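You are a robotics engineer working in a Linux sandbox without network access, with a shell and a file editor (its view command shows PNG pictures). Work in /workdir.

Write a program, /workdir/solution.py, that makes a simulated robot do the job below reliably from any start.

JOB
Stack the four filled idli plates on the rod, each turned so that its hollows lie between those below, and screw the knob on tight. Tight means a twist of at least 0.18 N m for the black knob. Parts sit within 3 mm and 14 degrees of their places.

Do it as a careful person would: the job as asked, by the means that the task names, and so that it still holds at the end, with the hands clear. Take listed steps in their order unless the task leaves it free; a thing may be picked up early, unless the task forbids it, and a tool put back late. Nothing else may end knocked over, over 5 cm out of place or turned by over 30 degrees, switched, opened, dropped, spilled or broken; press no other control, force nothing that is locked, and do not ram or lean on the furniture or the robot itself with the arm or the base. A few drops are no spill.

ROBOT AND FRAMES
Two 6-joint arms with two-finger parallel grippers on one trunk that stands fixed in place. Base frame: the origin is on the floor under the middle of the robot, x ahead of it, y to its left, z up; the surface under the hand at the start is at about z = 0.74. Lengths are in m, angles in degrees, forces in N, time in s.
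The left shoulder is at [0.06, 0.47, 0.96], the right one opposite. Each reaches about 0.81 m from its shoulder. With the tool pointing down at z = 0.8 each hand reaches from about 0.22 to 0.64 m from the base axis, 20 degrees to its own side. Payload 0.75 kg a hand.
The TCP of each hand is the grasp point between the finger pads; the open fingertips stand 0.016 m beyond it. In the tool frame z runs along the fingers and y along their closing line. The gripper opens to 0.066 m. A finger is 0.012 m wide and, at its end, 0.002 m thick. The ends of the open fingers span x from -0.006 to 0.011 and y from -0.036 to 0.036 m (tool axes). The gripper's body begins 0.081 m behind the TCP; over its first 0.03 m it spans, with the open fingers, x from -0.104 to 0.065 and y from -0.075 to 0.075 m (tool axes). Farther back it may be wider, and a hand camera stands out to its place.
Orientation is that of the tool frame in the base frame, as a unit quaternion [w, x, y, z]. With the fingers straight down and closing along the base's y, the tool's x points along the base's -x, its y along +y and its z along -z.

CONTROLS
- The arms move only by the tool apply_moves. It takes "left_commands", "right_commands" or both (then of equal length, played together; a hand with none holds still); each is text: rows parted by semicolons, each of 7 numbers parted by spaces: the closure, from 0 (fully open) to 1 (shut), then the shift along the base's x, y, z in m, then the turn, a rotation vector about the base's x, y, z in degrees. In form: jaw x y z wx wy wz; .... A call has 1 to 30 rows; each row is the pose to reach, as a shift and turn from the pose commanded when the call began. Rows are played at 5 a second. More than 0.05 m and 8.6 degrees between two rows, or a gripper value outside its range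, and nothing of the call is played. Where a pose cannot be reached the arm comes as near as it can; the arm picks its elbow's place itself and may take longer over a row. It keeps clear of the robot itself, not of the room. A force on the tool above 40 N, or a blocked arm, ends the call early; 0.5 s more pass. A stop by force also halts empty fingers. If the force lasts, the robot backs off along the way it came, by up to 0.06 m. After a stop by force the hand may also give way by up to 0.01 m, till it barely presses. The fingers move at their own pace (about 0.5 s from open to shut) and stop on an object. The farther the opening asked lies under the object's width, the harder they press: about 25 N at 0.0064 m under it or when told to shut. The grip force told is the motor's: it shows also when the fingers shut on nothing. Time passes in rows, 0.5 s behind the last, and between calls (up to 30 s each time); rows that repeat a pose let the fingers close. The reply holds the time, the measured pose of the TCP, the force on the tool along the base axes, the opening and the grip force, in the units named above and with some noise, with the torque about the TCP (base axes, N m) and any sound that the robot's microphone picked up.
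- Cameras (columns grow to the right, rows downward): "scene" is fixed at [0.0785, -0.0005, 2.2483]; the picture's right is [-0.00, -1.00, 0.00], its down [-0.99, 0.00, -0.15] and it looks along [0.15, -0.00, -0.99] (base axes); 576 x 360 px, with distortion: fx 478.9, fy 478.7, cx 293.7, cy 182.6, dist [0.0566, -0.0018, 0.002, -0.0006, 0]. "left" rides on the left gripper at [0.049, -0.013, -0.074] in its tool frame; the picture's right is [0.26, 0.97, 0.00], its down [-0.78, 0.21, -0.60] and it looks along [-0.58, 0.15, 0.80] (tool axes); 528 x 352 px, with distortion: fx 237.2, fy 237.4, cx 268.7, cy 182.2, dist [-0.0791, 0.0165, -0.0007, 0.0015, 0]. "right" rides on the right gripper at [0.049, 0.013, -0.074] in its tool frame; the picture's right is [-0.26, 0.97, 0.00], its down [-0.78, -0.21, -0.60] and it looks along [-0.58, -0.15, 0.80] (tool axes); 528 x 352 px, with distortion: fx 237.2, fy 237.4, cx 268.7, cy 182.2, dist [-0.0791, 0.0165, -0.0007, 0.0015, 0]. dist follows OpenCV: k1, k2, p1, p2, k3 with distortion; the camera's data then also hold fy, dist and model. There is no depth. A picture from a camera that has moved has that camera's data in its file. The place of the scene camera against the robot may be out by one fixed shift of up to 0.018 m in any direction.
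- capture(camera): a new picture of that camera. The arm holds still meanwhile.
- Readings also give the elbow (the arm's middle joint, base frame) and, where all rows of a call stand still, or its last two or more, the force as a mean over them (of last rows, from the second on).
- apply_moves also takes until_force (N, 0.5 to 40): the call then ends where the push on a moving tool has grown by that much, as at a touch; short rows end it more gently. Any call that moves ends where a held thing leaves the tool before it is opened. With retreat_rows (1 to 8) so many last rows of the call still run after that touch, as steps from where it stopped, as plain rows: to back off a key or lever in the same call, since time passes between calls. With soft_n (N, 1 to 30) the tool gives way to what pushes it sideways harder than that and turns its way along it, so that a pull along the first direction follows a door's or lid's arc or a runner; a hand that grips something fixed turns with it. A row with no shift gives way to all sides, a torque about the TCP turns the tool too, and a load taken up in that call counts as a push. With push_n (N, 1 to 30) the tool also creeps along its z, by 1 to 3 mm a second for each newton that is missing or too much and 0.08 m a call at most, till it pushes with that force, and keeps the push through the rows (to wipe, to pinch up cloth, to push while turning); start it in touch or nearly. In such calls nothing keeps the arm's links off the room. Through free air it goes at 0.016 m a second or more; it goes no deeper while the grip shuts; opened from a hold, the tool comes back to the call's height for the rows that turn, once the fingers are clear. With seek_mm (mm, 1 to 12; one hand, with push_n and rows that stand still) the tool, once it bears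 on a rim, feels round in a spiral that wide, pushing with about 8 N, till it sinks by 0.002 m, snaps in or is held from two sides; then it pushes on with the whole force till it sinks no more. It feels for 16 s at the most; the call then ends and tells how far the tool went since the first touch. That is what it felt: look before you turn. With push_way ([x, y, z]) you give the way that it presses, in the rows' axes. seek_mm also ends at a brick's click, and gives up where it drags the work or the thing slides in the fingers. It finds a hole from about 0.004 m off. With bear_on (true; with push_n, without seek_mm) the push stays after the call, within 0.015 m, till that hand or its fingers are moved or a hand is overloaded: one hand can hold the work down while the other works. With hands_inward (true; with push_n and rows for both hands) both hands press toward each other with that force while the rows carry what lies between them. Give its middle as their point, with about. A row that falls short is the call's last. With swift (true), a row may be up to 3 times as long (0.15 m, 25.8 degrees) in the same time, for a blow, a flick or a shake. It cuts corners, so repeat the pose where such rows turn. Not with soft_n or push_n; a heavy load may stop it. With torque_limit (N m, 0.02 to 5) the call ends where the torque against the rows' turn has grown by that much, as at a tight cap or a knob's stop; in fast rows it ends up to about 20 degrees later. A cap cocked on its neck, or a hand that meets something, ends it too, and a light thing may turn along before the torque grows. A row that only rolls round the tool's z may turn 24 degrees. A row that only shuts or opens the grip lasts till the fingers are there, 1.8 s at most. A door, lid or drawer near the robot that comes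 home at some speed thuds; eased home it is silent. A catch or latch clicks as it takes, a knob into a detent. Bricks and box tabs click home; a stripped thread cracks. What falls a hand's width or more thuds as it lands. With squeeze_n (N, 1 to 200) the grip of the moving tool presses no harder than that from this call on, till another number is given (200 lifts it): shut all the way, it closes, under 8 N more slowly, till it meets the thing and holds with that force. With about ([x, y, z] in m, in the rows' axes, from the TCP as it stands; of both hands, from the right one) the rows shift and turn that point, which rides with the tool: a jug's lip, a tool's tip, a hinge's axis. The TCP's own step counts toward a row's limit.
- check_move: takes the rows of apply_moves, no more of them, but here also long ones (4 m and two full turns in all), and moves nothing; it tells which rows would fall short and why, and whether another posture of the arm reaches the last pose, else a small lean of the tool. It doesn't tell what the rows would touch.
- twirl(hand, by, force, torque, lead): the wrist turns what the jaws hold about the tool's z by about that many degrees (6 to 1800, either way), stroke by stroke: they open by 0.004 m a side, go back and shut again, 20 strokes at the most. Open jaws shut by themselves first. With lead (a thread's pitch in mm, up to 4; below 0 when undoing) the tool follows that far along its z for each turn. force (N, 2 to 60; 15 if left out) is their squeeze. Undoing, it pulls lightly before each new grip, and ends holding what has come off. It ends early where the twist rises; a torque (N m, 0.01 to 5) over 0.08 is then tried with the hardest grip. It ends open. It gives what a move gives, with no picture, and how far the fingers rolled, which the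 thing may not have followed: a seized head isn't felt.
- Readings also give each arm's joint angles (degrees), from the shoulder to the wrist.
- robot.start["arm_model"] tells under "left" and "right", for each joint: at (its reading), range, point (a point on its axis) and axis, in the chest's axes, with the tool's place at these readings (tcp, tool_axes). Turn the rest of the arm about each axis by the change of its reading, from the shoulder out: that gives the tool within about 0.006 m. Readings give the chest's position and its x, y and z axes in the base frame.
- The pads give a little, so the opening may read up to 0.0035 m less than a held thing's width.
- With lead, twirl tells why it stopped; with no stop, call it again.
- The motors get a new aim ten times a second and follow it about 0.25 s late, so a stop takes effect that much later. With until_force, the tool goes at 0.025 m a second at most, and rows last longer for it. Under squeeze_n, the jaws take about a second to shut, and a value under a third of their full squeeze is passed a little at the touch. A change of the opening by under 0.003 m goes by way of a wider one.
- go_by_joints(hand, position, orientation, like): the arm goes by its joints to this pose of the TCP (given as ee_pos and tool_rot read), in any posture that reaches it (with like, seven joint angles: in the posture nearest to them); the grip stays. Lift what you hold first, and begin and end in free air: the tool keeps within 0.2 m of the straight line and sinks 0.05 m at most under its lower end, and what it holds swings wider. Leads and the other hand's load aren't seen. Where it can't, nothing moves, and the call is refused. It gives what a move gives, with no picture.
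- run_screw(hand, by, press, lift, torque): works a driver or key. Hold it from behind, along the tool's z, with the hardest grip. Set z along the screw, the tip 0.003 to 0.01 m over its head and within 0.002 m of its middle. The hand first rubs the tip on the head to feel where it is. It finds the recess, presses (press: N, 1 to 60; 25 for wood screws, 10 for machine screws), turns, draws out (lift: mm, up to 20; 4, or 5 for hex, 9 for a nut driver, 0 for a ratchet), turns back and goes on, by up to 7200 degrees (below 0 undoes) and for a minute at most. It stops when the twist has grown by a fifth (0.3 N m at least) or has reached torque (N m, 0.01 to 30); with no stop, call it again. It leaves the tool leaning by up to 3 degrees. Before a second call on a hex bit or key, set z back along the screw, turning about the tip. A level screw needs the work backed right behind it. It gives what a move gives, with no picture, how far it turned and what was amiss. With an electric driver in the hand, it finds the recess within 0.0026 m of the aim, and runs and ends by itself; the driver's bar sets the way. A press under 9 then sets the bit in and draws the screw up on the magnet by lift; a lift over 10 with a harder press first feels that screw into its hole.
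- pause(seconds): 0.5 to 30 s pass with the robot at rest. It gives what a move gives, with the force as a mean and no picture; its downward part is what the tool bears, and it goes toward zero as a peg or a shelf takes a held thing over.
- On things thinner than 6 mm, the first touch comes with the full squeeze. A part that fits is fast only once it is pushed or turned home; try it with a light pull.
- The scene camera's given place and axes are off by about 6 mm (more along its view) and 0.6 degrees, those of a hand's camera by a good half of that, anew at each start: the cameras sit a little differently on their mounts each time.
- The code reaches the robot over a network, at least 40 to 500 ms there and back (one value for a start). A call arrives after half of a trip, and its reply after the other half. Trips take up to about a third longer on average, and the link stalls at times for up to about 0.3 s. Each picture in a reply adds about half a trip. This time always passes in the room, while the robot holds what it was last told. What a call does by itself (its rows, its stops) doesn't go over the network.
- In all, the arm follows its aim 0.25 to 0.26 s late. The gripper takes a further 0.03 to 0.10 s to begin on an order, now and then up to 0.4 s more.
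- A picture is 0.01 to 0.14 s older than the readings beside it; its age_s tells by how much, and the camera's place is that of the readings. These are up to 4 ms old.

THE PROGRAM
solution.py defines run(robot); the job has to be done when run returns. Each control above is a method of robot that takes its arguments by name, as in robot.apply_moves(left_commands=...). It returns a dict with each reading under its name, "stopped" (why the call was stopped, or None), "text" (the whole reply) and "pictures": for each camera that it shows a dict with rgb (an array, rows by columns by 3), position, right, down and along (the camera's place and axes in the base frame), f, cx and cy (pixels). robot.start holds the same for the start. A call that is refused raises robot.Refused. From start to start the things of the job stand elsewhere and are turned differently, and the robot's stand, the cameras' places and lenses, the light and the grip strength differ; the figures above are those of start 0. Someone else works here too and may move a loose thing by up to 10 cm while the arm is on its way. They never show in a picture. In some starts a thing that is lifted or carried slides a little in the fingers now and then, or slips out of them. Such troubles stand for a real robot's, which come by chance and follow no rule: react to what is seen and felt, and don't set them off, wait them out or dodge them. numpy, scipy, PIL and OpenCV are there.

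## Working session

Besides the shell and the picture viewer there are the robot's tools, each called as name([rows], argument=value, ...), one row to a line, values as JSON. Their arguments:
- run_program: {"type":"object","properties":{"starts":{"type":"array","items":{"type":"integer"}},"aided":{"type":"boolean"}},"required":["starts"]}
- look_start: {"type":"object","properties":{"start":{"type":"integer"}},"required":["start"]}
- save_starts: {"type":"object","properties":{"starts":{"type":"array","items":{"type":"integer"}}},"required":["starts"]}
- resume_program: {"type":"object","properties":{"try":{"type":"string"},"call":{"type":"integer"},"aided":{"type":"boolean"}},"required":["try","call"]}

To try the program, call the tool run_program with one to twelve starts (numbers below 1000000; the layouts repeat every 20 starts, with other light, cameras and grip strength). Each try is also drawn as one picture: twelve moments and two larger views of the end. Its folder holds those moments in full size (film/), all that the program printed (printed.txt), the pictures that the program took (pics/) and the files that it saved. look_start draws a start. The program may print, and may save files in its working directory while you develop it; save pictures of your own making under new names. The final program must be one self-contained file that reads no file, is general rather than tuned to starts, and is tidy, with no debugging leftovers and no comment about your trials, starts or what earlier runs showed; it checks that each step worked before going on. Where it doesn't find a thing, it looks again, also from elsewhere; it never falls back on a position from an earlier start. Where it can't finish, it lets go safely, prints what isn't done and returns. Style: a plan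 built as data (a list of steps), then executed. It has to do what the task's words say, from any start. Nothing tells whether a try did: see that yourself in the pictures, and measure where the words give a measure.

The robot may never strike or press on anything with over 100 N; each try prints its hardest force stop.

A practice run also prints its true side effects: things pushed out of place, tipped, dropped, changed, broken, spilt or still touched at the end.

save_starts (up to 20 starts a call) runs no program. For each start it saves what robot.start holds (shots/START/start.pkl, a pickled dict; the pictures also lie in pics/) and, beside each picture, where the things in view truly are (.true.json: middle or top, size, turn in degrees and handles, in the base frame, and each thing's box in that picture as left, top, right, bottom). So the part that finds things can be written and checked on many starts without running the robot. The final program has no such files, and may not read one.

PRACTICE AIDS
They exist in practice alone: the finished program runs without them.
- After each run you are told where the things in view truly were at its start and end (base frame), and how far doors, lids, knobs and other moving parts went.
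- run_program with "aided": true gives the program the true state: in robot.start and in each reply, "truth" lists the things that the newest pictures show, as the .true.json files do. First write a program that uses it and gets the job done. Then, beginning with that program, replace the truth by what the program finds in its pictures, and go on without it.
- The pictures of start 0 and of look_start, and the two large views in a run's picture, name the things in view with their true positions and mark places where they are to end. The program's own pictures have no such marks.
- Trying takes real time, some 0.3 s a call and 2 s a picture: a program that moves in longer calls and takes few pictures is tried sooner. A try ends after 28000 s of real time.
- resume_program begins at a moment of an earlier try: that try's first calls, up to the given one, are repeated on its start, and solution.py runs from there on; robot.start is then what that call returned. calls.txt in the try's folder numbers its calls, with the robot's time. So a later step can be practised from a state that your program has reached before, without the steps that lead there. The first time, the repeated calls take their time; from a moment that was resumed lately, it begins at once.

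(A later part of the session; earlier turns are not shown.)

```bash
cd /workdir && cat runs/017_start4/printed.txt | cut -c1-220 | grep -v "^\[[0-9]*\] \(open\|back\)" | head -70
```

```text
[0] == exp 546.6
[4]   over [  5.2  10.8 -17.3] [ 0.9 -2.7  0.1] [  0.5  -1.1 178. ]
[7]   over [ -1.5  -0.  -27.3] [-0.2  0.3  0.1] [  1.3  -0.5 178.6]
[9]   over [ -0.3  -1.4 -11.3] [0.3 0.2 0.3] [  1.2  -0.3 179.4]
[15]   over [-1.   0.3  0.6] [-0.1  0.2  0.3] [  1.3  -0.3 179.7]
[19] turn roll -143.4 M [0.62, 0.11, 0.08] F [7.6, -12.0, 8.8] [0.375  0.0613 0.9443] 0.0302 | knob z 0.937 rel -145.0 stand ([0.374, 0.06, 0.835], -97.0, 0) []
[23] turn roll -143.3 M [0.09, 0.01, 0.06] F [-1.0, -1.6, -0.1] [0.3741 0.0613 0.9425] 0.029 | knob z 0.936 rel -71.0 stand ([0.374, 0.06, 0.835], -98.0, 0) []
[27] turn roll -143.4 M [-0.21, -0.04, 0.06] F [1.7, -2.0, 2.7] [0.3766 0.0634 0.941 ] 0.0287 | knob z 0.935 rel 12.0 stand ([0.376, 0.062, 0.835], -108.0, 0) []
[31] turn roll -143.4 M [0.26, 0.14, 0.03] F [7.1, -9.2, 5.0] [0.3783 0.0633 0.9403] 0.0293 | knob z 0.934 rel 84.0 stand ([0.376, 0.062, 0.835], -108.0, 0) []
[35] turn roll -143.5 M [0.28, 0.08, 0.04] F [2.2, -2.8, 0.0] [0.3775 0.0634 0.9393] 0.029 | knob z 0.933 rel 158.0 stand ([0.375, 0.062, 0.835], -109.0, 0) []
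[39] turn roll -143.3 M [-0.21, -0.09, 0.04] F [-1.9, 2.5, -0.2] [0.3777 0.0629 0.9385] 0.029 | knob z 0.932 rel -128.0 stand ([0.375, 0.062, 0.835], -110.0, 0) []
[43] turn roll -143.4 M [0.11, 0.13, 0.09] F [-0.8, 2.3, 0.1] [0.3777 0.0631 0.9375] 0.0288 | knob z 0.931 rel -56.0 stand ([0.375, 0.062, 0.835], -110.0, 0) []
[47]   stopped: stopped in row 14 (left hand): the torque grew by the amount asked; the commanded pose is now the measured one
[47] turn roll -26.7 M [0.22, 0.15, -0.17] F [3.2, -3.5, 2.2] [0.377  0.063  0.9369] 0.029 | knob z 0.93 rel 140.0 stand ([0.375, 0.061, 0.835], -116.0, 0) []
[47] 0386, -0.5549, 1.2527]
left joints allow a turn about the tool's z of: [150.0, -200.0]
chest position: [-0.0001, 0.0, 0.9598]
chest axes: [[1.0, 0.0, 0.0], [0.0, 1.0, 0.0], [0.0, 0.0, 1.0]]
stopped in row 14 (left hand): the torque grew by the amount asked; the commanded pose is now the measured one
[50] shut roll 82.6 M [0.02, -0.27, -0.02] F [-8.5, 12.8, -0.6] [0.3773 0.0636 0.9418] 0.0307 | knob z 0.931 rel 140.0 stand ([0.374, 0.062, 0.835], -116.0, 0) []
[51] step 0 {} roll 82.9 M [0.15, 0.29, -0.06] F [-4.5, 7.1, 0.7] [0.3774 0.0636 0.9418] 0.0307 | knob z 0.931 rel 140.0 stand ([0.374, 0.062, 0.835], -116.0, 0) []
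[52] step 1.5 {} roll 81.9 M [0.28, 0.35, 0.11] F [-2.9, 3.0, 2.8] [0.3768 0.0632 0.9417] 0.0307 | knob z 0.931 rel 140.0 stand ([0.374, 0.061, 0.835], -117.0, 0) []
[53] step 1.5 {} roll 80.6 M [0.57, 0.51, 0.2] F [2.1, -4.4, 6.0] [0.3765 0.0625 0.9414] 0.0307 | knob z 0.93 rel 140.0 stand ([0.373, 0.061, 0.835], -118.0, 0) []
[54] step 1.5 {} roll 79.2 M [0.37, 0.42, 0.2] F [1.6, -3.0, 5.9] [0.3765 0.0624 0.9414] 0.0307 | knob z 0.93 rel 138.0 stand ([0.373, 0.061, 0.835], -118.0, 0) []
[55] step 1.5 {} roll 77.7 M [0.48, 0.14, 0.13] F [1.7, -3.2, 5.1] [0.3765 0.0623 0.9414] 0.0307 | knob z 0.93 rel 137.0 stand ([0.373, 0.061, 0.835], -118.0, 0) []
[56] step 1.5 {} roll 76.5 M [0.23, 0.36, 0.25] F [2.8, -2.6, 6.0] [0.3765 0.0623 0.9414] 0.0307 | knob z 0.93 rel 135.0 stand ([0.373, 0.061, 0.835], -118.0, 0) []
[57] step 1.5 {} roll 74.9 M [0.28, -0.05, 0.2] F [-1.9, 0.2, 3.6] [0.3766 0.0622 0.9414] 0.0307 | knob z 0.93 rel 134.0 stand ([0.373, 0.061, 0.835], -118.0, 0) []
[58] step -2 {} roll 75.2 M [-0.33, -0.11, -0.22] F [-6.1, 10.1, 0.5] [0.3765 0.0622 0.9414] 0.0307 | knob z 0.93 rel 134.0 stand ([0.373, 0.061, 0.835], -118.0, 0) []
[59] push roll 75.6 M [0.45, 0.36, -0.04] F [-0.6, -1.9, 12.2] [0.3767 0.0622 0.9413] 0.0307 | knob z 0.93 rel 134.0 stand ([0.373, 0.061, 0.835], -118.0, 0) []
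[60] tighten 10 0.3 roll 57.7 M [0.35, 0.33, 0.4] F [3.9, -6.9, 17.5] [0.3773 0.0623 0.9411] 0.0307 | knob z 0.93 rel 118.0 stand ([0.374, 0.061, 0.835], -119.0, 0) []
[60] ['chest position: [-0.0003, 0.0001, 0.9598]', 'chest axes: [[1.0, 0.0, 0.0003], [0.0, 1.0, -0.0001], [-0.0003, 0.0001, 1.0]]']
[61] step 0 {} roll 57.2 M [0.4, 0.33, 0.3] F [3.5, -7.0, 16.0] [0.3774 0.0623 0.9411] 0.0307 | knob z 0.93 rel 117.0 stand ([0.374, 0.061, 0.835], -119.0, 0) []
[62] step -1.5 {} roll 57.2 M [0.37, 0.29, -0.04] F [4.8, -7.5, 15.6] [0.3774 0.0623 0.9411] 0.0307 | knob z 0.93 rel 117.0 stand ([0.374, 0.061, 0.835], -119.0, 0) []
[63] push roll 57.2 M [0.39, 0.31, -0.05] F [3.8, -6.8, 15.0] [0.3774 0.0623 0.9411] 0.0307 | knob z 0.93 rel 117.0 stand ([0.374, 0.061, 0.835], -119.0, 0) []
[64] tighten 10 0.5 roll 39.7 M [0.17, 0.14, 0.58] F [5.5, -7.8, 13.5] [0.3791 0.0622 0.9412] 0.0307 | knob z 0.93 rel 104.0 stand ([0.376, 0.061, 0.835], -123.0, 0) []
[64] ['chest position: [-0.0002, 0.0, 0.9598]', 'chest axes: [[1.0, 0.0, 0.0002], [0.0, 1.0, 0.0], [-0.0002, 0.0, 1.0]]']
[65] step 0 {} roll 39.1 M [0.21, 0.21, 0.43] F [5.0, -7.0, 14.6] [0.3791 0.0622 0.9412] 0.0307 | knob z 0.93 rel 104.0 stand ([0.376, 0.061, 0.835], -123.0, 0) []
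[66] step -1.5 {} roll 38.9 M [-0.16, -0.12, -0.01] F [-0.7, 2.6, 9.4] [0.379  0.0622 0.9412] 0.0307 | knob z 0.93 rel 104.0 stand ([0.376, 0.061, 0.835], -123.0, 0) []
[67] push roll 39.0 M [0.68, 0.33, 0.09] F [2.9, -5.7, 25.4] [0.3794 0.062  0.941 ] 0.0307 | knob z 0.93 rel 104.0 stand ([0.376, 0.061, 0.835], -123.0, 0) []
[68] tighten 20 0.7 roll 22.0 M [-0.25, 0.11, 0.77] F [2.5, -1.8, 21.6] [0.3838 0.0602 0.9407] 0.0307 | knob z 0.93 rel 96.0 stand ([0.38, 0.059, 0.835], -130.0, 0) []
[68] ['chest position: [-0.0003, -0.0001, 0.9598]', 'chest axes: [[1.0, 0.0, 0.0002], [0.0, 1.0, 0.0001], [-0.0002, -0.0001, 1.0]]']
[69] step 0 {} roll 21.3 M [-0.19, 0.12, 0.57] F [1.8, -2.2, 22.0] [0.3837 0.0602 0.9407] 0.0307 | knob z 0.93 rel 95.0 stand ([0.38, 0.059, 0.835], -130.0, 0) []
[70] step -1.5 {} roll 21.0 M [0.04, 0.33, 0.19] F [7.5, -8.0, 25.9] [0.3838 0.0602 0.9406] 0.0307 | knob z 0.93 rel 95.0 stand ([0.38, 0.059, 0.835], -130.0, 0) []
[71] push roll 21.0 M [0.13, 0.31, 0.11] F [2.9, -4.5, 33.7] [0.3841 0.0599 0.9405] 0.0307 | knob z 0.93 rel 95.0 stand ([0.381, 0.059, 0.835], -130.0, 0) []
[72]   stopped: stopped in row 13 (left hand): the force on the tool passed its limit at 40 N (the readings are from after the stop); the commanded pose is now the measured one
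[72] tighten 30 1.2 roll 9.0 M [-0.16, -0.44, -0.08] F [-1.7, 1.5, -0.3] [0.3846 0.0587 0.9352] 0.0284 | knob z 0.93 rel 95.0 stand ([0.381, 0.059, 0.835], -131.0, 0) []
[72] ['stops so far: 1, the hardest at 40 N', 'stopped in row 13 (left hand): the force on the tool passed its limit at 40 N (the readings are from after the stop); the commanded pose is now the measured one']
[73] step 0 {} roll 9.1 M [0.11, -0.25, -0.08] F [-2.1, 1.7, 0.0] [0.3844 0.0588 0.9351] 0.0285 | knob z 0.93 rel 95.0 stand ([0.381, 0.059, 0.835], -131.0, 0) []
[74] step -1.5 {} roll 10.2 M [0.01, -0.15, -0.27] F [-0.9, 1.6, 0.0] [0.3846 0.059  0.9352] 0.0285 | knob z 0.93 rel 95.0 stand ([0.381, 0.059, 0.835], -130.0, 0) []
```

```bash
cd /workdir; ls; cat build.sh; wc -l src/*; cat src/10_geometry.py
```

```text
build.sh
dev
pics
runs
shots
solution.py
src
start0
#!/bin/sh
cd /workdir; cat src/*.py "$@" > solution.py; python3 -c "import ast;ast.parse(open('solution.py').read())"
  131 src/10_geometry.py
  303 src/20_vision.py
  201 src/30_arms.py
  605 src/40_job.py
   19 src/50_plan.py
 1259 total
"""Stack four filled idli plates on their rod, staggered, and screw the knob on tight.

The arms are soft and read their pose some millimetres off, so every fine move is
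steered by what the hand cameras see of one thing relative to another.
Lengths are in metres; angles are in degrees, except in twists (shift, rotation vector).
"""
import itertools

import cv2
import numpy as np
from scipy import ndimage
from scipy.spatial.transform import Rotation

UP = np.array([0.0, 0.0, 1.0])
TABLE_Z, TRAY_Z = 0.74, 0.744

# A plate's origin is the middle of its batter's surface.
PLATE_R, HOLLOW_R, HOLLOW_AT = 0.082, 0.0271, 0.0491
HUB_R, HUB_TOP, HUB_FOOT = 0.0105, 0.022, 0.014
PLATE_PITCH = HUB_TOP + HUB_FOOT
PLATES, STAGGER = 4, 45.0
# The stand's origin and the knob's are the middle of their undersides.
BASE_R, BASE_TOP, COLLAR_TOP, ROD_R, ROD_TOP = 0.0575, 0.003, 0.030, 0.004, 0.19
STEM_R, STEM_TOP, HEAD_R, HEAD_TOP, KNOB_TOP, KNOB_SIDES = 0.011, 0.018, 0.016, 0.030, 0.033, 10


class Trouble(Exception):
    """A step did not come out as it should."""


# ---------------------------------------------------------------- geometry

def unit(vector):
    return np.asarray(vector, float) / max(np.linalg.norm(vector), 1e-12)


def turn(vector):
    return cv2.Rodrigues(np.asarray(vector, float))[0]


def about_y(degrees):
    return turn([0, np.radians(degrees), 0])


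def about_z(degrees):
    return turn([0, 0, np.radians(degrees)])


def heading(degrees):
    return about_z(degrees)[:, 0]


def bearing(vector):
    return np.degrees(np.arctan2(vector[1], vector[0]))


def wrap(angle, period=360.0):
    return (angle + period / 2) % period - period / 2


def apart(a, b):
    """The level distance between points."""
    return np.linalg.norm((np.asarray(a) - b)[..., :2], axis=-1)


def at_height(point, z):
    return np.array([point[0], point[1], z])


def tipping(a, b):
    """The rotation vector that takes direction a to direction b."""
    normal = np.cross(a, b)
    return unit(normal) * np.arctan2(np.linalg.norm(normal), np.dot(a, b))


def leaning(azimuth, tilt):
    """A tool that points down and leans by tilt toward the azimuth, its camera underneath."""
    return about_z(azimuth) @ about_y(180 - tilt)


def circle(radius, count, centre=(0, 0, 0)):
    """Points on a level circle, and its direction there."""
    angles = np.arange(count) * 2 * np.pi / count
    out = np.stack([np.cos(angles), np.sin(angles), 0 * angles], 1)
    return out * radius + centre, np.cross(UP, out)


def grid(centre, half, step):
    xs, ys = (np.arange(-round(h / step), round(h / step) + 1) * step for h in np.broadcast_to(half, 2))
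    x, y = np.meshgrid(xs, ys, indexing="ij")
    return np.stack([x, y, 0 * x], -1) + centre


class Pose:
    def __init__(self, p, R=np.eye(3)):
        self.p, self.R = np.array(p, float), np.array(R, float)

    def __matmul__(self, other):
        return Pose(self.at(other.p), self.R @ other.R)

    def at(self, points):
        return np.asarray(points, float) @ self.R.T + self.p

    def inverse(self):
        return Pose(-self.R.T @ self.p, self.R.T)

    def shifted(self, shift):
        return Pose(self.p + shift, self.R)

    def moved(self, twist):
        return Pose(self.p + twist[:3], turn(twist[3:6]) @ self.R)

    def twist_to(self, other):
        return np.r_[other.p - self.p, Rotation.from_matrix(other.R @ self.R.T).as_rotvec()]

    def unturned(self):
        """The same place and axis, without any turn about the axis."""
        return Pose(self.p, turn(tipping(UP, self.axis)))

    @property
    def axis(self):
        return self.R[:, 2]

    @property
    def yaw(self):
        return bearing((self.unturned().R.T @ self.R)[:, 0])

    @property
    def tilt(self):
        return np.degrees(np.arccos(np.clip(self.axis[2], -1, 1)))
```

```bash
cd /workdir; cat src/20_vision.py
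```

```text
# ---------------------------------------------------------------- cameras

class View:
    """One picture with its camera's lens and pose."""

    def __init__(self, picture):
        self.rgb = np.asarray(picture["rgb"], np.float32)
        self.tone = 100 * np.log(self.rgb + 25)
        u, _, vt = np.linalg.svd(np.array([picture[k] for k in ("right", "down", "along")], float).T)
        self.pose = Pose(picture["position"], u @ vt)
        self.focal = np.array([picture["f"], picture.get("fy", picture["f"])])
        self.centre = np.array([picture["cx"], picture["cy"]])
        self.dist = np.array(picture.get("dist", np.zeros(5)), float)
        self.hidden = np.zeros(self.rgb.shape[:2], np.float32)

    def project(self, points):
        local = (np.asarray(points, float) - self.pose.p) @ self.pose.R
        x, y = (local[..., i] / np.maximum(local[..., 2], 1e-3) for i in (0, 1))
        k1, k2, p1, p2, k3 = self.dist
        r2 = np.minimum(x * x + y * y, 3.0)
        gain = 1 + r2 * (k1 + r2 * (k2 + r2 * k3))
        bent = [x * gain + 2 * p1 * x * y + p2 * (r2 + 2 * x * x),
                y * gain + p1 * (r2 + 2 * y * y) + 2 * p2 * x * y]
        return np.stack(bent, -1) * self.focal + self.centre

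    def shows(self, pixels, margin=2):
        size = np.array(self.hidden.shape[::-1])
        inside = ((pixels >= margin) & (pixels <= size - 1 - margin)).all(-1)
        return inside & (sample(self.hidden, pixels) < 0.5)

    def hide(self, corners):
        """Marks what lies behind a convex body as not seen."""
        hull = cv2.convexHull(np.round(self.project(corners)).astype(np.int32))
        cv2.fillConvexPoly(self.hidden, hull, 1.0)

    def pixel_size(self, point):
        return np.linalg.norm(point - self.pose.p) / self.focal[0]

    def edge_pixels(self, points, tangents):
        """Where an outline lies in the picture, and its outward normal there."""
        pixels = self.project(points)
        along = self.project(points + 1e-4 * tangents) - pixels
        normals = np.stack([-along[:, 1], along[:, 0]], 1)
        return pixels, normals / (np.linalg.norm(normals, axis=1, keepdims=True) + 1e-12)


def sample(image, pixels):
    table = np.asarray(pixels, np.float32).reshape(-1, pixels.shape[-2], 2)
    values = cv2.remap(image, table, None, cv2.INTER_LINEAR, borderMode=cv2.BORDER_REPLICATE)
    return values.reshape(pixels.shape[:-1] + image.shape[2:])


def correlate(image, kernel):
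    return cv2.filter2D(image.astype(np.float32), -1, kernel.astype(np.float32),
                        borderType=cv2.BORDER_REPLICATE)


def peaks(score, spacing, least):
    tops = np.argwhere((score == ndimage.maximum_filter(score, spacing)) & (score > least))
    return sorted(map(tuple, tops), key=lambda top: -score[top])


def find_edges(view, pixels, normals, reach, inside):
    """The sharpest step along each normal: its offset in pixels and its strength."""
    steps = np.arange(-reach - 1.5, reach + 1.51, 0.5)
    image = view.rgb if inside == "bright" else view.tone
    line = sample(image, pixels[:, None] + steps[:, None] * normals[:, None])
    fall = ndimage.gaussian_filter1d(line[:, :-2] - line[:, 2:], 1.0, axis=1)
    size = np.sqrt((fall ** 2).mean(2))
    fall = {"bright": fall.mean(2), "dark": size * np.sign(-fall[..., 0]), "any": size}[inside]
    top = fall[:, 1:-1].argmax(1) + 1
    a, b, c = (fall[np.arange(len(top)), top + k] for k in (-1, 0, 1))
    offset = steps[1:-1][top] + 0.25 * np.clip((a - c) / np.minimum(a - 2 * b + c, -1e-6), -2, 2)
    return offset, b * (b >= np.maximum(a, c)) * view.shows(pixels)


def fit(views, outline, pose, inside, reaches, freedom):
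    """Moves a pose till its outline lies on the edges in the views.

    freedom tells how far each part of the twist may plausibly go and, last, by how many
    pixels glare may swell the outline. Returns the pose and the share of the outline in
    sight that was found.
    """
    guess, swell, stiffness = pose, 0.0, 1 / np.asarray(freedom, float)
    for reach in reaches:
        marks = []
        for view in views:
            points, tangents = outline(view, pose)
            pixels, normals = view.edge_pixels(pose.at(points), tangents @ pose.R.T)
            offset, strength = find_edges(view, pixels, normals, reach, inside)
            least = max(12.0, 0.4 * np.percentile(strength, 85)) if inside == "bright" else 4.0
            marks.append((view, points, pixels + offset[:, None] * normals, normals,
                          strength > least, view.shows(pixels)))
        found, in_sight = (np.concatenate([mark[k] for mark in marks]) for k in (4, 5))

        def misses(trial):
            return np.concatenate([((view.project(trial.at(points)) - edges) * normals).sum(1)
                                   for view, points, edges, normals, _, _ in marks]) + swell

        for _ in range(4):
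            miss = misses(pose)
            slopes = np.stack([(misses(pose.moved(d)) - miss) / 1e-5 for d in np.eye(6) * 1e-5]
                              + [np.ones(len(miss))], 1)
            weight = found / (1 + (miss / max(0.3, reach / 5)) ** 2) / max(1, reach / 2) ** 2
            normal = slopes.T @ (slopes * weight[:, None]) + np.diag(stiffness ** 2)
            pull = slopes.T @ (weight * miss) + stiffness ** 2 * np.r_[guess.twist_to(pose), swell]
            step = -np.linalg.solve(normal, pull)
            pose, swell = pose.moved(step), swell + step[6]
    return pose, (found & (np.abs(miss) < 0.8)).sum() / max(in_sight.sum(), 0.6 * len(miss))


def narrowing(view, pose, slack):
    """Search reaches in pixels that close in on a thing which may be off by slack."""
    widest = np.clip(slack / view.pixel_size(pose.p), 2, 16)
    return np.r_[np.round(np.geomspace(widest, 2, 6)), 2]


def ring_score(view, centre, half, radius, step):
    """For each place on a level patch, how much of a ring about it shows as an edge."""
    ground = grid(centre, np.add(half, radius), step)
    pixels = view.project(ground)
    flat = cv2.GaussianBlur(sample(view.tone, pixels), (0, 0), 1.0)
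    dx, dy = np.gradient(flat, axis=(0, 1))
    seen, score, spokes = view.shows(pixels), 0.0, circle(1.0, 36)[0]
    for x, y, _ in spokes:
        across, along = (np.sqrt((d ** 2).mean(2)) for d in (dx * x + dy * y, dy * x - dx * y))
        edge = np.clip((across - 1.5 * along) / 8, 0, 1) * seen
        score = score + ndimage.shift(edge, -np.array([x, y]) * radius / step, order=1)
    return ground, score / len(spokes)


# ---------------------------------------------------------------- plates

HOLLOWS = circle(HOLLOW_AT, 4)[0]
BATTER_EDGE = [np.vstack(part) for part in zip(*(circle(HOLLOW_R, 48, middle) for middle in HOLLOWS))]


def fit_plate(view, pose, slack=0.008):
    return fit([view], lambda *_: BATTER_EDGE, pose, "bright", narrowing(view, pose, slack),
               [0.03, 0.03, 0.03, 0.15, 0.15, 1.0, 0.5])


def find_plates(view, centre, half, most=3):
    """Plates about a level patch as (pose, support), the best first."""
    step = 0.003
    ground = grid(centre, np.add(half, PLATE_R), step)
    pixels = view.project(ground)
    seen = view.shows(pixels)
    if not seen.any():
        return []
    pale = sample(view.rgb.min(2), pixels)
    pale = np.where(seen, pale, np.percentile(pale[seen], 25))
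    patch = grid(np.zeros(3), PLATE_R, step)
    body = (apart(patch, 0) < PLATE_R - 0.002) & (apart(patch, 0) > HUB_R + 0.004)
    mean = body / body.sum()
    spread = np.sqrt(np.maximum(correlate(pale ** 2, mean) - correlate(pale, mean) ** 2, 25.0 ** 2))
    yaws, scores = np.arange(0, 90, 7.5), []
    for yaw in yaws:
        batter = sum(apart(patch, about_z(yaw) @ middle) < HOLLOW_R for middle in HOLLOWS)
        scores.append(correlate(pale, (batter - batter[body].mean()) / batter[body].std() * mean) / spread)
    which = np.argmax(scores, 0)
    tops = peaks(np.max(scores, 0), 15, 0.3)[:most]
    fits = [fit_plate(view, Pose(ground[top], about_z(yaws[which[top]])), 0.012) for top in tops]
    found = []
    for pose, support in sorted(fits, key=lambda one: -one[1]):
        if all(apart(pose.p, other.p) > PLATE_R or abs(pose.p[2] - other.p[2]) > 0.06 for other, _ in found):
            found.append((pose, support))
    return found


# ---------------------------------------------------------------- the stand

BASE_EDGE = circle(BASE_R, 96, UP * BASE_TOP)


def fit_base(view, pose, slack=0.008):
    return fit([view], lambda *_: BASE_EDGE, pose, "any", narrowing(view, pose, slack),
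               [0.03, 0.03, 0.01, 0.02, 0.02, 1e-3, 0.1])


def find_stands(view, centre, half, most=3):
    """Stands about a level patch as (pose, support), the best first."""
    ground, score = ring_score(view, centre, half, BASE_R, 0.003)
    fits = [fit_base(view, Pose(ground[top])) for top in peaks(score, 9, 0.15)[:most]]
    return sorted(fits, key=lambda found: -found[1])


def sight_rod(view, stand, low, high, slack, lean):
    """Finds the rod's two sides between two heights, up to slack and lean off the given pose.

    Returns the direction across the line of sight, the rod's offset along it at both
    heights, and how plainly it shows.
    """
    across = unit(np.cross(stand.axis, stand.p - view.pose.p))
    pixel = view.pixel_size(stand.at(UP * high))
    step, heights = pixel / 4, np.linspace(low, high, 48)
    leans = np.linspace(-1, 1, 2 * int(np.radians(lean) * (high - low) / step) + 3) * np.radians(lean)
    offsets = np.arange(-slack, slack + step, step)
    wide = slack + 2 * ROD_R + np.radians(lean) * (high - low)
    columns = np.arange(-wide, wide + step, step)
    pixels = view.project(stand.at(heights[:, None] * UP)[:, None] + columns[:, None] * across)
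    strip = ndimage.gaussian_filter(sample(view.tone, pixels), (1.0, 2.0, 0))
    edge = np.sqrt((np.gradient(strip, axis=1) ** 2).mean(2)) * view.shows(pixels)
    edge = edge / (edge + 3.0)
    middles = offsets[None, :, None] + leans[:, None, None] * (heights - heights.mean())
    rows = np.broadcast_to(np.arange(len(heights)), middles.shape)
    left, right = (ndimage.map_coordinates(edge, [rows, (middles + side + wide) / step], order=1).mean(2)
                   for side in (-ROD_R, ROD_R))
    score = np.sqrt(left * right)
    best = np.unravel_index(score.argmax(), score.shape)
    return across, middles[best][[0, -1]], score[best]


# ---------------------------------------------------------------- the knob

KNOB_STEM = np.vstack([circle(STEM_R, 24, UP * z)[0] for z in (0, STEM_TOP)])
KNOB_HEAD = np.vstack([circle(radius, KNOB_SIDES, UP * z)[0] for radius, z in
                       ((HEAD_R, STEM_TOP), (HEAD_R, HEAD_TOP), (0.6 * HEAD_R, 0.032), (0.0, KNOB_TOP))])


def knob_outline(view, pose):
    """The outline of head and stem together as the view sees it, in the knob's frame."""
    solids = (KNOB_STEM, KNOB_HEAD)
    flats = [view.project(pose.at(solid)).astype(np.float32) for solid in solids]
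    spacing = 2.0 * view.pixel_size(pose.p)
    points, tangents = [], []
    for solid, flat, other in zip(solids, flats, flats[::-1]):
        corners = solid[cv2.convexHull(flat, clockwise=True, returnPoints=False)[:, 0]]
        cover = cv2.convexHull(other)
        for a, b in zip(corners, np.roll(corners, -1, 0)):
            count = max(1, round(np.linalg.norm(b - a) / spacing))
            along = a + np.outer((np.arange(count) + 0.5) / count, b - a)
            for point, pixel in zip(along, view.project(pose.at(along))):
                if cv2.pointPolygonTest(cover, tuple(map(float, pixel)), True) < -1:
                    points.append(point)
                    tangents.append(unit(b - a))
    return np.reshape(points or [UP], (-1, 3)), np.reshape(tangents or [UP], (-1, 3))


def fit_knob(views, pose, slack=0.004, sway=0.01):
    return fit(views, knob_outline, pose, "dark", narrowing(views[0], pose, slack),
               [0.01, 0.01, 0.01, sway, sway, 0.5, 0.02])


def dark_spots(view, centre, half):
    """Places on a level patch where a dark round thing of the knob's size stands, best first."""
    step = 0.002
    middle = UP * (STEM_TOP + HEAD_TOP) / 2
    ground, ring = ring_score(view, centre + middle, half, HEAD_R, step)
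    pixels = view.project(ground)
    tone = sample(view.tone.max(2), pixels)
    patch = apart(grid(np.zeros(3), 0.026, step), 0)
    disc, round_it = patch < HEAD_R - 0.002, (patch > HEAD_R + 0.005) & (patch < 0.026)
    darker = correlate(tone, round_it / round_it.sum() - disc / disc.sum())
    score = np.sqrt(np.tanh(np.maximum(darker, 0) / 40) * ndimage.gaussian_filter(ring, 1)) * view.shows(pixels)
    return [(Pose(ground[top] - middle), score[top]) for top in peaks(score, 11, 0.25)]


def find_knobs(view, centre, half, most=3):
    """Upright knobs about a level patch as (pose, support), the best first."""
    fits = [fit_knob([view], Pose(spot.p, about_z(yaw)), 0.008)
            for spot, _ in dark_spots(view, centre, half)[:most] for yaw in (0, 12, 24)]
    return sorted(fits, key=lambda found: -found[1])


# ---------------------------------------------------------------- the fingers

# Corners of a finger's outline in the tool frame, y counted from its inner face.
FINGER_NEAR = np.array([[18.8, 5.5, -15], [9.75, 0, 16.1], [-0.65, 0, 16.15], [-7.25, 0, -15]]) / 1000
FINGER_FAR = np.array([[17.4, 7.5, -15], *FINGER_NEAR[1:] * 1000]) / 1000
FINGER_HULL = np.array([[x, y, z] for xs, ys, z in (((-2, 11), (-1, 3), 17), ((-8, 19), (-1, 9), -15),
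                                                    ((-17, 28), (-1, 38), -52))
                        for x in xs for y in ys]) / 1000
PAD_GIVE = 0.0006


def on_finger(points, side, opening):
    return (points + [0, opening / 2 + PAD_GIVE, 0]) * [1, side, 1]


def fit_fingers(views, opening):
    """How far the open fingers show off their place, in views posed in the tool frame."""
    near = np.sign(views[0].pose.p[1])
    points, tangents = [], []
    for corners, side in ((FINGER_NEAR, near), (FINGER_FAR, -near)):
        corners = on_finger(corners, side, opening)
        for a, b, count, end in zip(corners, corners[1:], (14, 8, 14), (0.08, 0.2, 0.08)):
            points += [a + (b - a) * share for share in np.linspace(end, 1 - end, count)]
            tangents += [unit(b - a) * side] * count
    points, tangents = np.array(points), np.array(tangents)
    shifts = np.array(list(itertools.product(np.arange(-12, 13) / 1000, repeat=3)))
    score = 0.0
    for view in views:
        tone = cv2.GaussianBlur(view.tone.mean(2), (0, 0), 1.2)
        normals = view.edge_pixels(points, tangents)[1]
        pixels = view.project(points + shifts[:, None])
        rise = sample(tone, pixels + 2 * normals) - sample(tone, pixels - 2 * normals)
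        score = score + np.clip(rise, -30, 30).mean(1)
    pose, support = fit(views, lambda *_: (points, tangents), Pose(shifts[score.argmax()]), "dark",
                        (4, 3, 3, 2, 2), [0.01] * 3 + [1e-5] * 3 + [0.01])
    return pose.p, support
```

```bash
cd /workdir; cat src/30_arms.py
```

```text
# ---------------------------------------------------------------- arms

ROW_TIME, MOST_ROWS, ROW_TURN = 0.2, 28, 5.5
FAST, STEADY, SLOW = 0.16, 0.08, 0.02
OPEN, AJAR, SHUT = 0.0, 0.3, 1.0
# How far each joint surely trails its command before friction lets it follow.
PLAY = np.radians([0.1, 0.95, 0.3, 0.03, 0.08, 0.0])
# The joint angles within which the arm is neither stretched out nor near a stop or a dead point.
LOWEST = np.radians([-170, -95, 36, -168, 12, -168])
HIGHEST = np.radians([170, 66, 172, 168, 121, 168])
# The hand as balls (x, y, z, radius) in the tool frame.
FINGER_BALLS = np.array([[4, 3, 8, 9], [5, 5, -12, 14], [5, 12, -42, 24]]) / 1000
PALM_BALLS = np.array([[0, -50, -98, 33], [0, 0, -98, 33], [0, 50, -98, 33], [43, -12, -92, 23],
                       [43, 12, -92, 23], [-45, 0, -112, 26], [-84, 0, -120, 33],
                       [0, 0, -148, 40], [0, 0, -200, 45]]) / 1000


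class Rig:
    """The robot with its latest readings."""

    def __init__(self, robot):
        self.robot, self.readings = robot, robot.start
        self.arms = [Arm(self, "left"), Arm(self, "right")]

    def other(self, arm):
        return self.arms[arm is self.arms[0]]

    def call(self, control, **arguments):
        try:
            reply = getattr(self.robot, control)(**arguments)
        except self.robot.Refused as refusal:
            raise Trouble(f"{control} was refused: {refusal}")
        if "left_ee_pos" in reply:
            self.readings = reply
        return reply

    def capture(self, camera):
        return View(self.call("capture", camera=camera)["pictures"][camera])


class Arm:
    """One arm: its kinematics, its camera and its moves."""

    def __init__(self, rig, name):
        self.rig, self.name = rig, name
        start = rig.robot.start
        model = start["arm_model"][name]
        chest = Pose(start["chest position"], np.transpose(start["chest axes"]))
        points = chest.at([model["point"][1], model["point"][3], model["point"][5], model["tcp"]])
        self.shoulder = points[0]
        self.upper, self.fore, self.hand = np.linalg.norm(np.diff(points, axis=0), axis=1)
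        upper, level = points[1] - points[0], unit(at_height(points[2] - points[0], 0))
        self.crook = np.arctan2(upper @ level, upper[2]) - np.radians(model["at"][1])
        self.side = np.sign(self.shoulder[1])
        self.mount = self.pose.inverse() @ View(start["pictures"][name]).pose
        self.aim, self.slack, self.closure = self.pose, np.zeros(6), OPEN

    def reading(self, key):
        return self.rig.readings[f"{self.name}_{key}"]

    @property
    def pose(self):
        w, x, y, z = self.reading("tool_rot")
        return Pose(self.reading("ee_pos"), Rotation.from_quat([x, y, z, w]).as_matrix())

    @property
    def joints(self):
        return self.inverse(self.pose)

    def outward(self, point):
        return bearing(point - self.shoulder)

    def links(self, joints):
        """The elbow, the wrist and the tool's pose."""
        swing, shoulder, elbow, twist, bend, roll = np.degrees(joints)
        fore = about_z(swing) @ about_y(shoulder + elbow)
        tool = fore @ about_z(twist) @ about_y(bend) @ about_z(roll)
        elbow_at = self.shoulder + self.upper * (about_z(swing) @ about_y(shoulder + np.degrees(self.crook)))[:, 2]
        wrist_at = elbow_at + self.fore * fore[:, 2]
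        return elbow_at, wrist_at, Pose(wrist_at + self.hand * tool[:, 2], tool)

    def forward(self, joints):
        return self.links(joints)[2]

    def inverse(self, pose):
        """The joint angles for a pose, elbow up; stretched out where it is too far."""
        wrist = pose.p - self.hand * pose.axis - self.shoulder
        span, swing = np.linalg.norm(wrist), np.radians(bearing(wrist))
        slope = np.arccos(wrist[2] / span)
        upper, fore = (slope + sign * np.arccos(np.clip((a * a + span * span - b * b) / (2 * a * span), -1, 1))
                       for sign, a, b in ((-1, self.upper, self.fore), (1, self.fore, self.upper)))
        hand = (turn([0, 0, swing]) @ turn([0, fore, 0])).T @ pose.R
        return np.array([swing, upper - self.crook, fore - upper + self.crook, np.arctan2(hand[1, 2], hand[0, 2]),
                         np.arccos(np.clip(hand[2, 2], -1, 1)), np.arctan2(hand[2, 1], -hand[2, 0])])

    def room(self, *poses):
        """By how many degrees the joints stay inside their comfortable range at these poses."""
        joints = np.array([self.inverse(pose) for pose in poses])
        return np.degrees(min((joints - LOWEST).min(), (HIGHEST - joints).min()))

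    def balls(self, joints):
        """The arm's bulk as rows of x, y, z and radius."""
        elbow, wrist, tool = self.links(joints)
        half = [0, self.reading("opening") / 2, 0, 0]
        hand = np.vstack([FINGER_BALLS + half, (FINGER_BALLS + half) * [1, -1, 1, 1], PALM_BALLS])
        limb = [elbow + (wrist - elbow) * share for share in (0, 0.2, 0.4, 0.6, 0.8)]
        return np.c_[np.vstack([tool.at(hand[:, :3]), limb]), np.r_[hand[:, 3], np.full(len(limb), 0.045)]]

    def aiming(self, eye, azimuth, tilt):
        """The tool pose that puts the camera at eye, facing the azimuth."""
        rotation = leaning(azimuth - bearing(leaning(0, tilt) @ self.mount.axis), tilt)
        return Pose(eye - rotation @ self.mount.p, rotation)

    def look(self):
        view = self.rig.capture(self.name)
        view.pose = self.pose @ self.mount
        self.hide_fingers(view)
        return view

    def hide_fingers(self, view):
        for side in (-1, 1):
            view.hide(self.pose.at(on_finger(FINGER_HULL, side, self.reading("opening"))))

    def straight(self, start, goal):
        """The joint path that takes the tool along a straight line."""
        twist = start.twist_to(goal)
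        count = 2 + int(np.linalg.norm(twist[:3]) / 0.02 + np.degrees(np.linalg.norm(twist[3:])) / 8)
        return np.array([self.inverse(start.moved(twist * share)) for share in np.linspace(0, 1, count)])

    def sweeping(self, a, b):
        """The path between two sets of joint angles on which all joints move evenly."""
        return np.linspace(a, b, 2 + int(np.degrees(np.abs(b - a) * [3, 3, 2, 1, 1, 1]).max() / 6))

    def play(self, twists, **options):
        """Sends rows of twists from the commanded pose; returns the reply."""
        rows = [[self.closure, *twist[:3], *np.degrees(twist[3:])] for twist in twists]
        text = "; ".join(" ".join(f"{number:.5f}" for number in row) for row in rows)
        reply = self.rig.call("apply_moves", **{f"{self.name}_commands": text}, **options)
        self.aim = self.aim.moved(twists[-1])
        if reply["stopped"]:
            self.aim, self.slack = self.pose, np.zeros(6)
        return reply

    def anchor(self):
        """Makes the commanded pose exactly known, by sending the arm to where it is."""
        self.aim, self.slack = self.pose, np.zeros(6)
        x, y, z, w = Rotation.from_matrix(self.aim.R).as_quat()
        self.rig.call("go_by_joints", hand=self.name, position=self.aim.p.tolist(), orientation=[w, x, y, z],
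                      like=self.reading("joint angles"))

    def roll(self, degrees, step, advance=0.0, **options):
        """Turns the tool about its own axis in rows of step degrees; returns why it stopped, or None."""
        count = max(1, int(np.ceil(abs(degrees) / step)))
        twist = np.r_[advance * self.aim.axis, np.radians(degrees) * self.aim.axis]
        return self.play([twist * (row + 1) / count for row in range(count)], **options)["stopped"]

    def follow(self, path, speed):
        """Runs along a joint path, easing in and out and leading each joint by its play."""
        poses = [self.forward(joints) for joints in path]
        steps = np.array([a.twist_to(b) for a, b in zip(poses, poses[1:])])
        effort = np.r_[0, np.cumsum(np.maximum(np.linalg.norm(steps[:, :3], axis=1) / (speed * ROW_TIME),
                                               np.degrees(np.linalg.norm(steps[:, 3:], axis=1)) / ROW_TURN) + 1e-9)]
        parts = int(np.ceil(1.25 * effort[-1] / MOST_ROWS))
        count = max(2, int(np.ceil(1.25 * effort[-1] / parts)))
        middles = (np.arange(count) + 0.5) / count
        shares = np.cumsum(np.minimum(np.minimum(middles, 1 - middles), 0.2))
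        joints, slack = path[0], self.slack
        for part in range(parts):
            origin, twists = self.forward(joints + slack), []
            for share in (part + shares / shares[-1]) / parts:
                ahead = np.array([np.interp(share * effort[-1], effort, column) for column in path.T])
                joints, slack = ahead, np.clip(slack + 4 * (ahead - joints), -PLAY, PLAY)
                twists.append(origin.twist_to(self.forward(joints + slack)))
            stopped = self.play(twists)["stopped"]
            if stopped:
                raise Trouble(f"the {self.name} arm was stopped: {stopped}")
        stuck = np.abs(self.joints - path[0]) < 0.4 * np.abs(path[-1] - path[0]) - np.radians(0.03)
        self.slack = np.clip(joints + slack - self.joints, -PLAY, PLAY) * np.where(stuck, 0.8, 1.0)

    def move(self, goal, speed=STEADY):
        path = self.straight(self.pose, goal)
        if np.abs(np.diff(path, axis=0)).max() > np.radians(60) or path[-1, 2] < np.radians(15):
            raise Trouble(f"the {self.name} arm cannot get there in a straight line")
        self.follow(path, speed)

    def settle(self, goal, within=0.001, speed=STEADY):
        """Moves to a pose in free air and corrects till the readings agree with it."""
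        for attempt in range(8):
            error = self.pose.twist_to(goal)
            distance, angle = np.linalg.norm(error[:3]), np.degrees(np.linalg.norm(error[3:]))
            if distance < within and angle < max(0.6, 400 * within):
                break
            self.move(goal, SLOW if attempt else speed)

    def grip(self, closure, **options):
        """Opens or shuts the fingers; returns their opening."""
        self.closure = closure
        self.play([np.zeros(6)] * 4, **options)
        return self.reading("opening")
```

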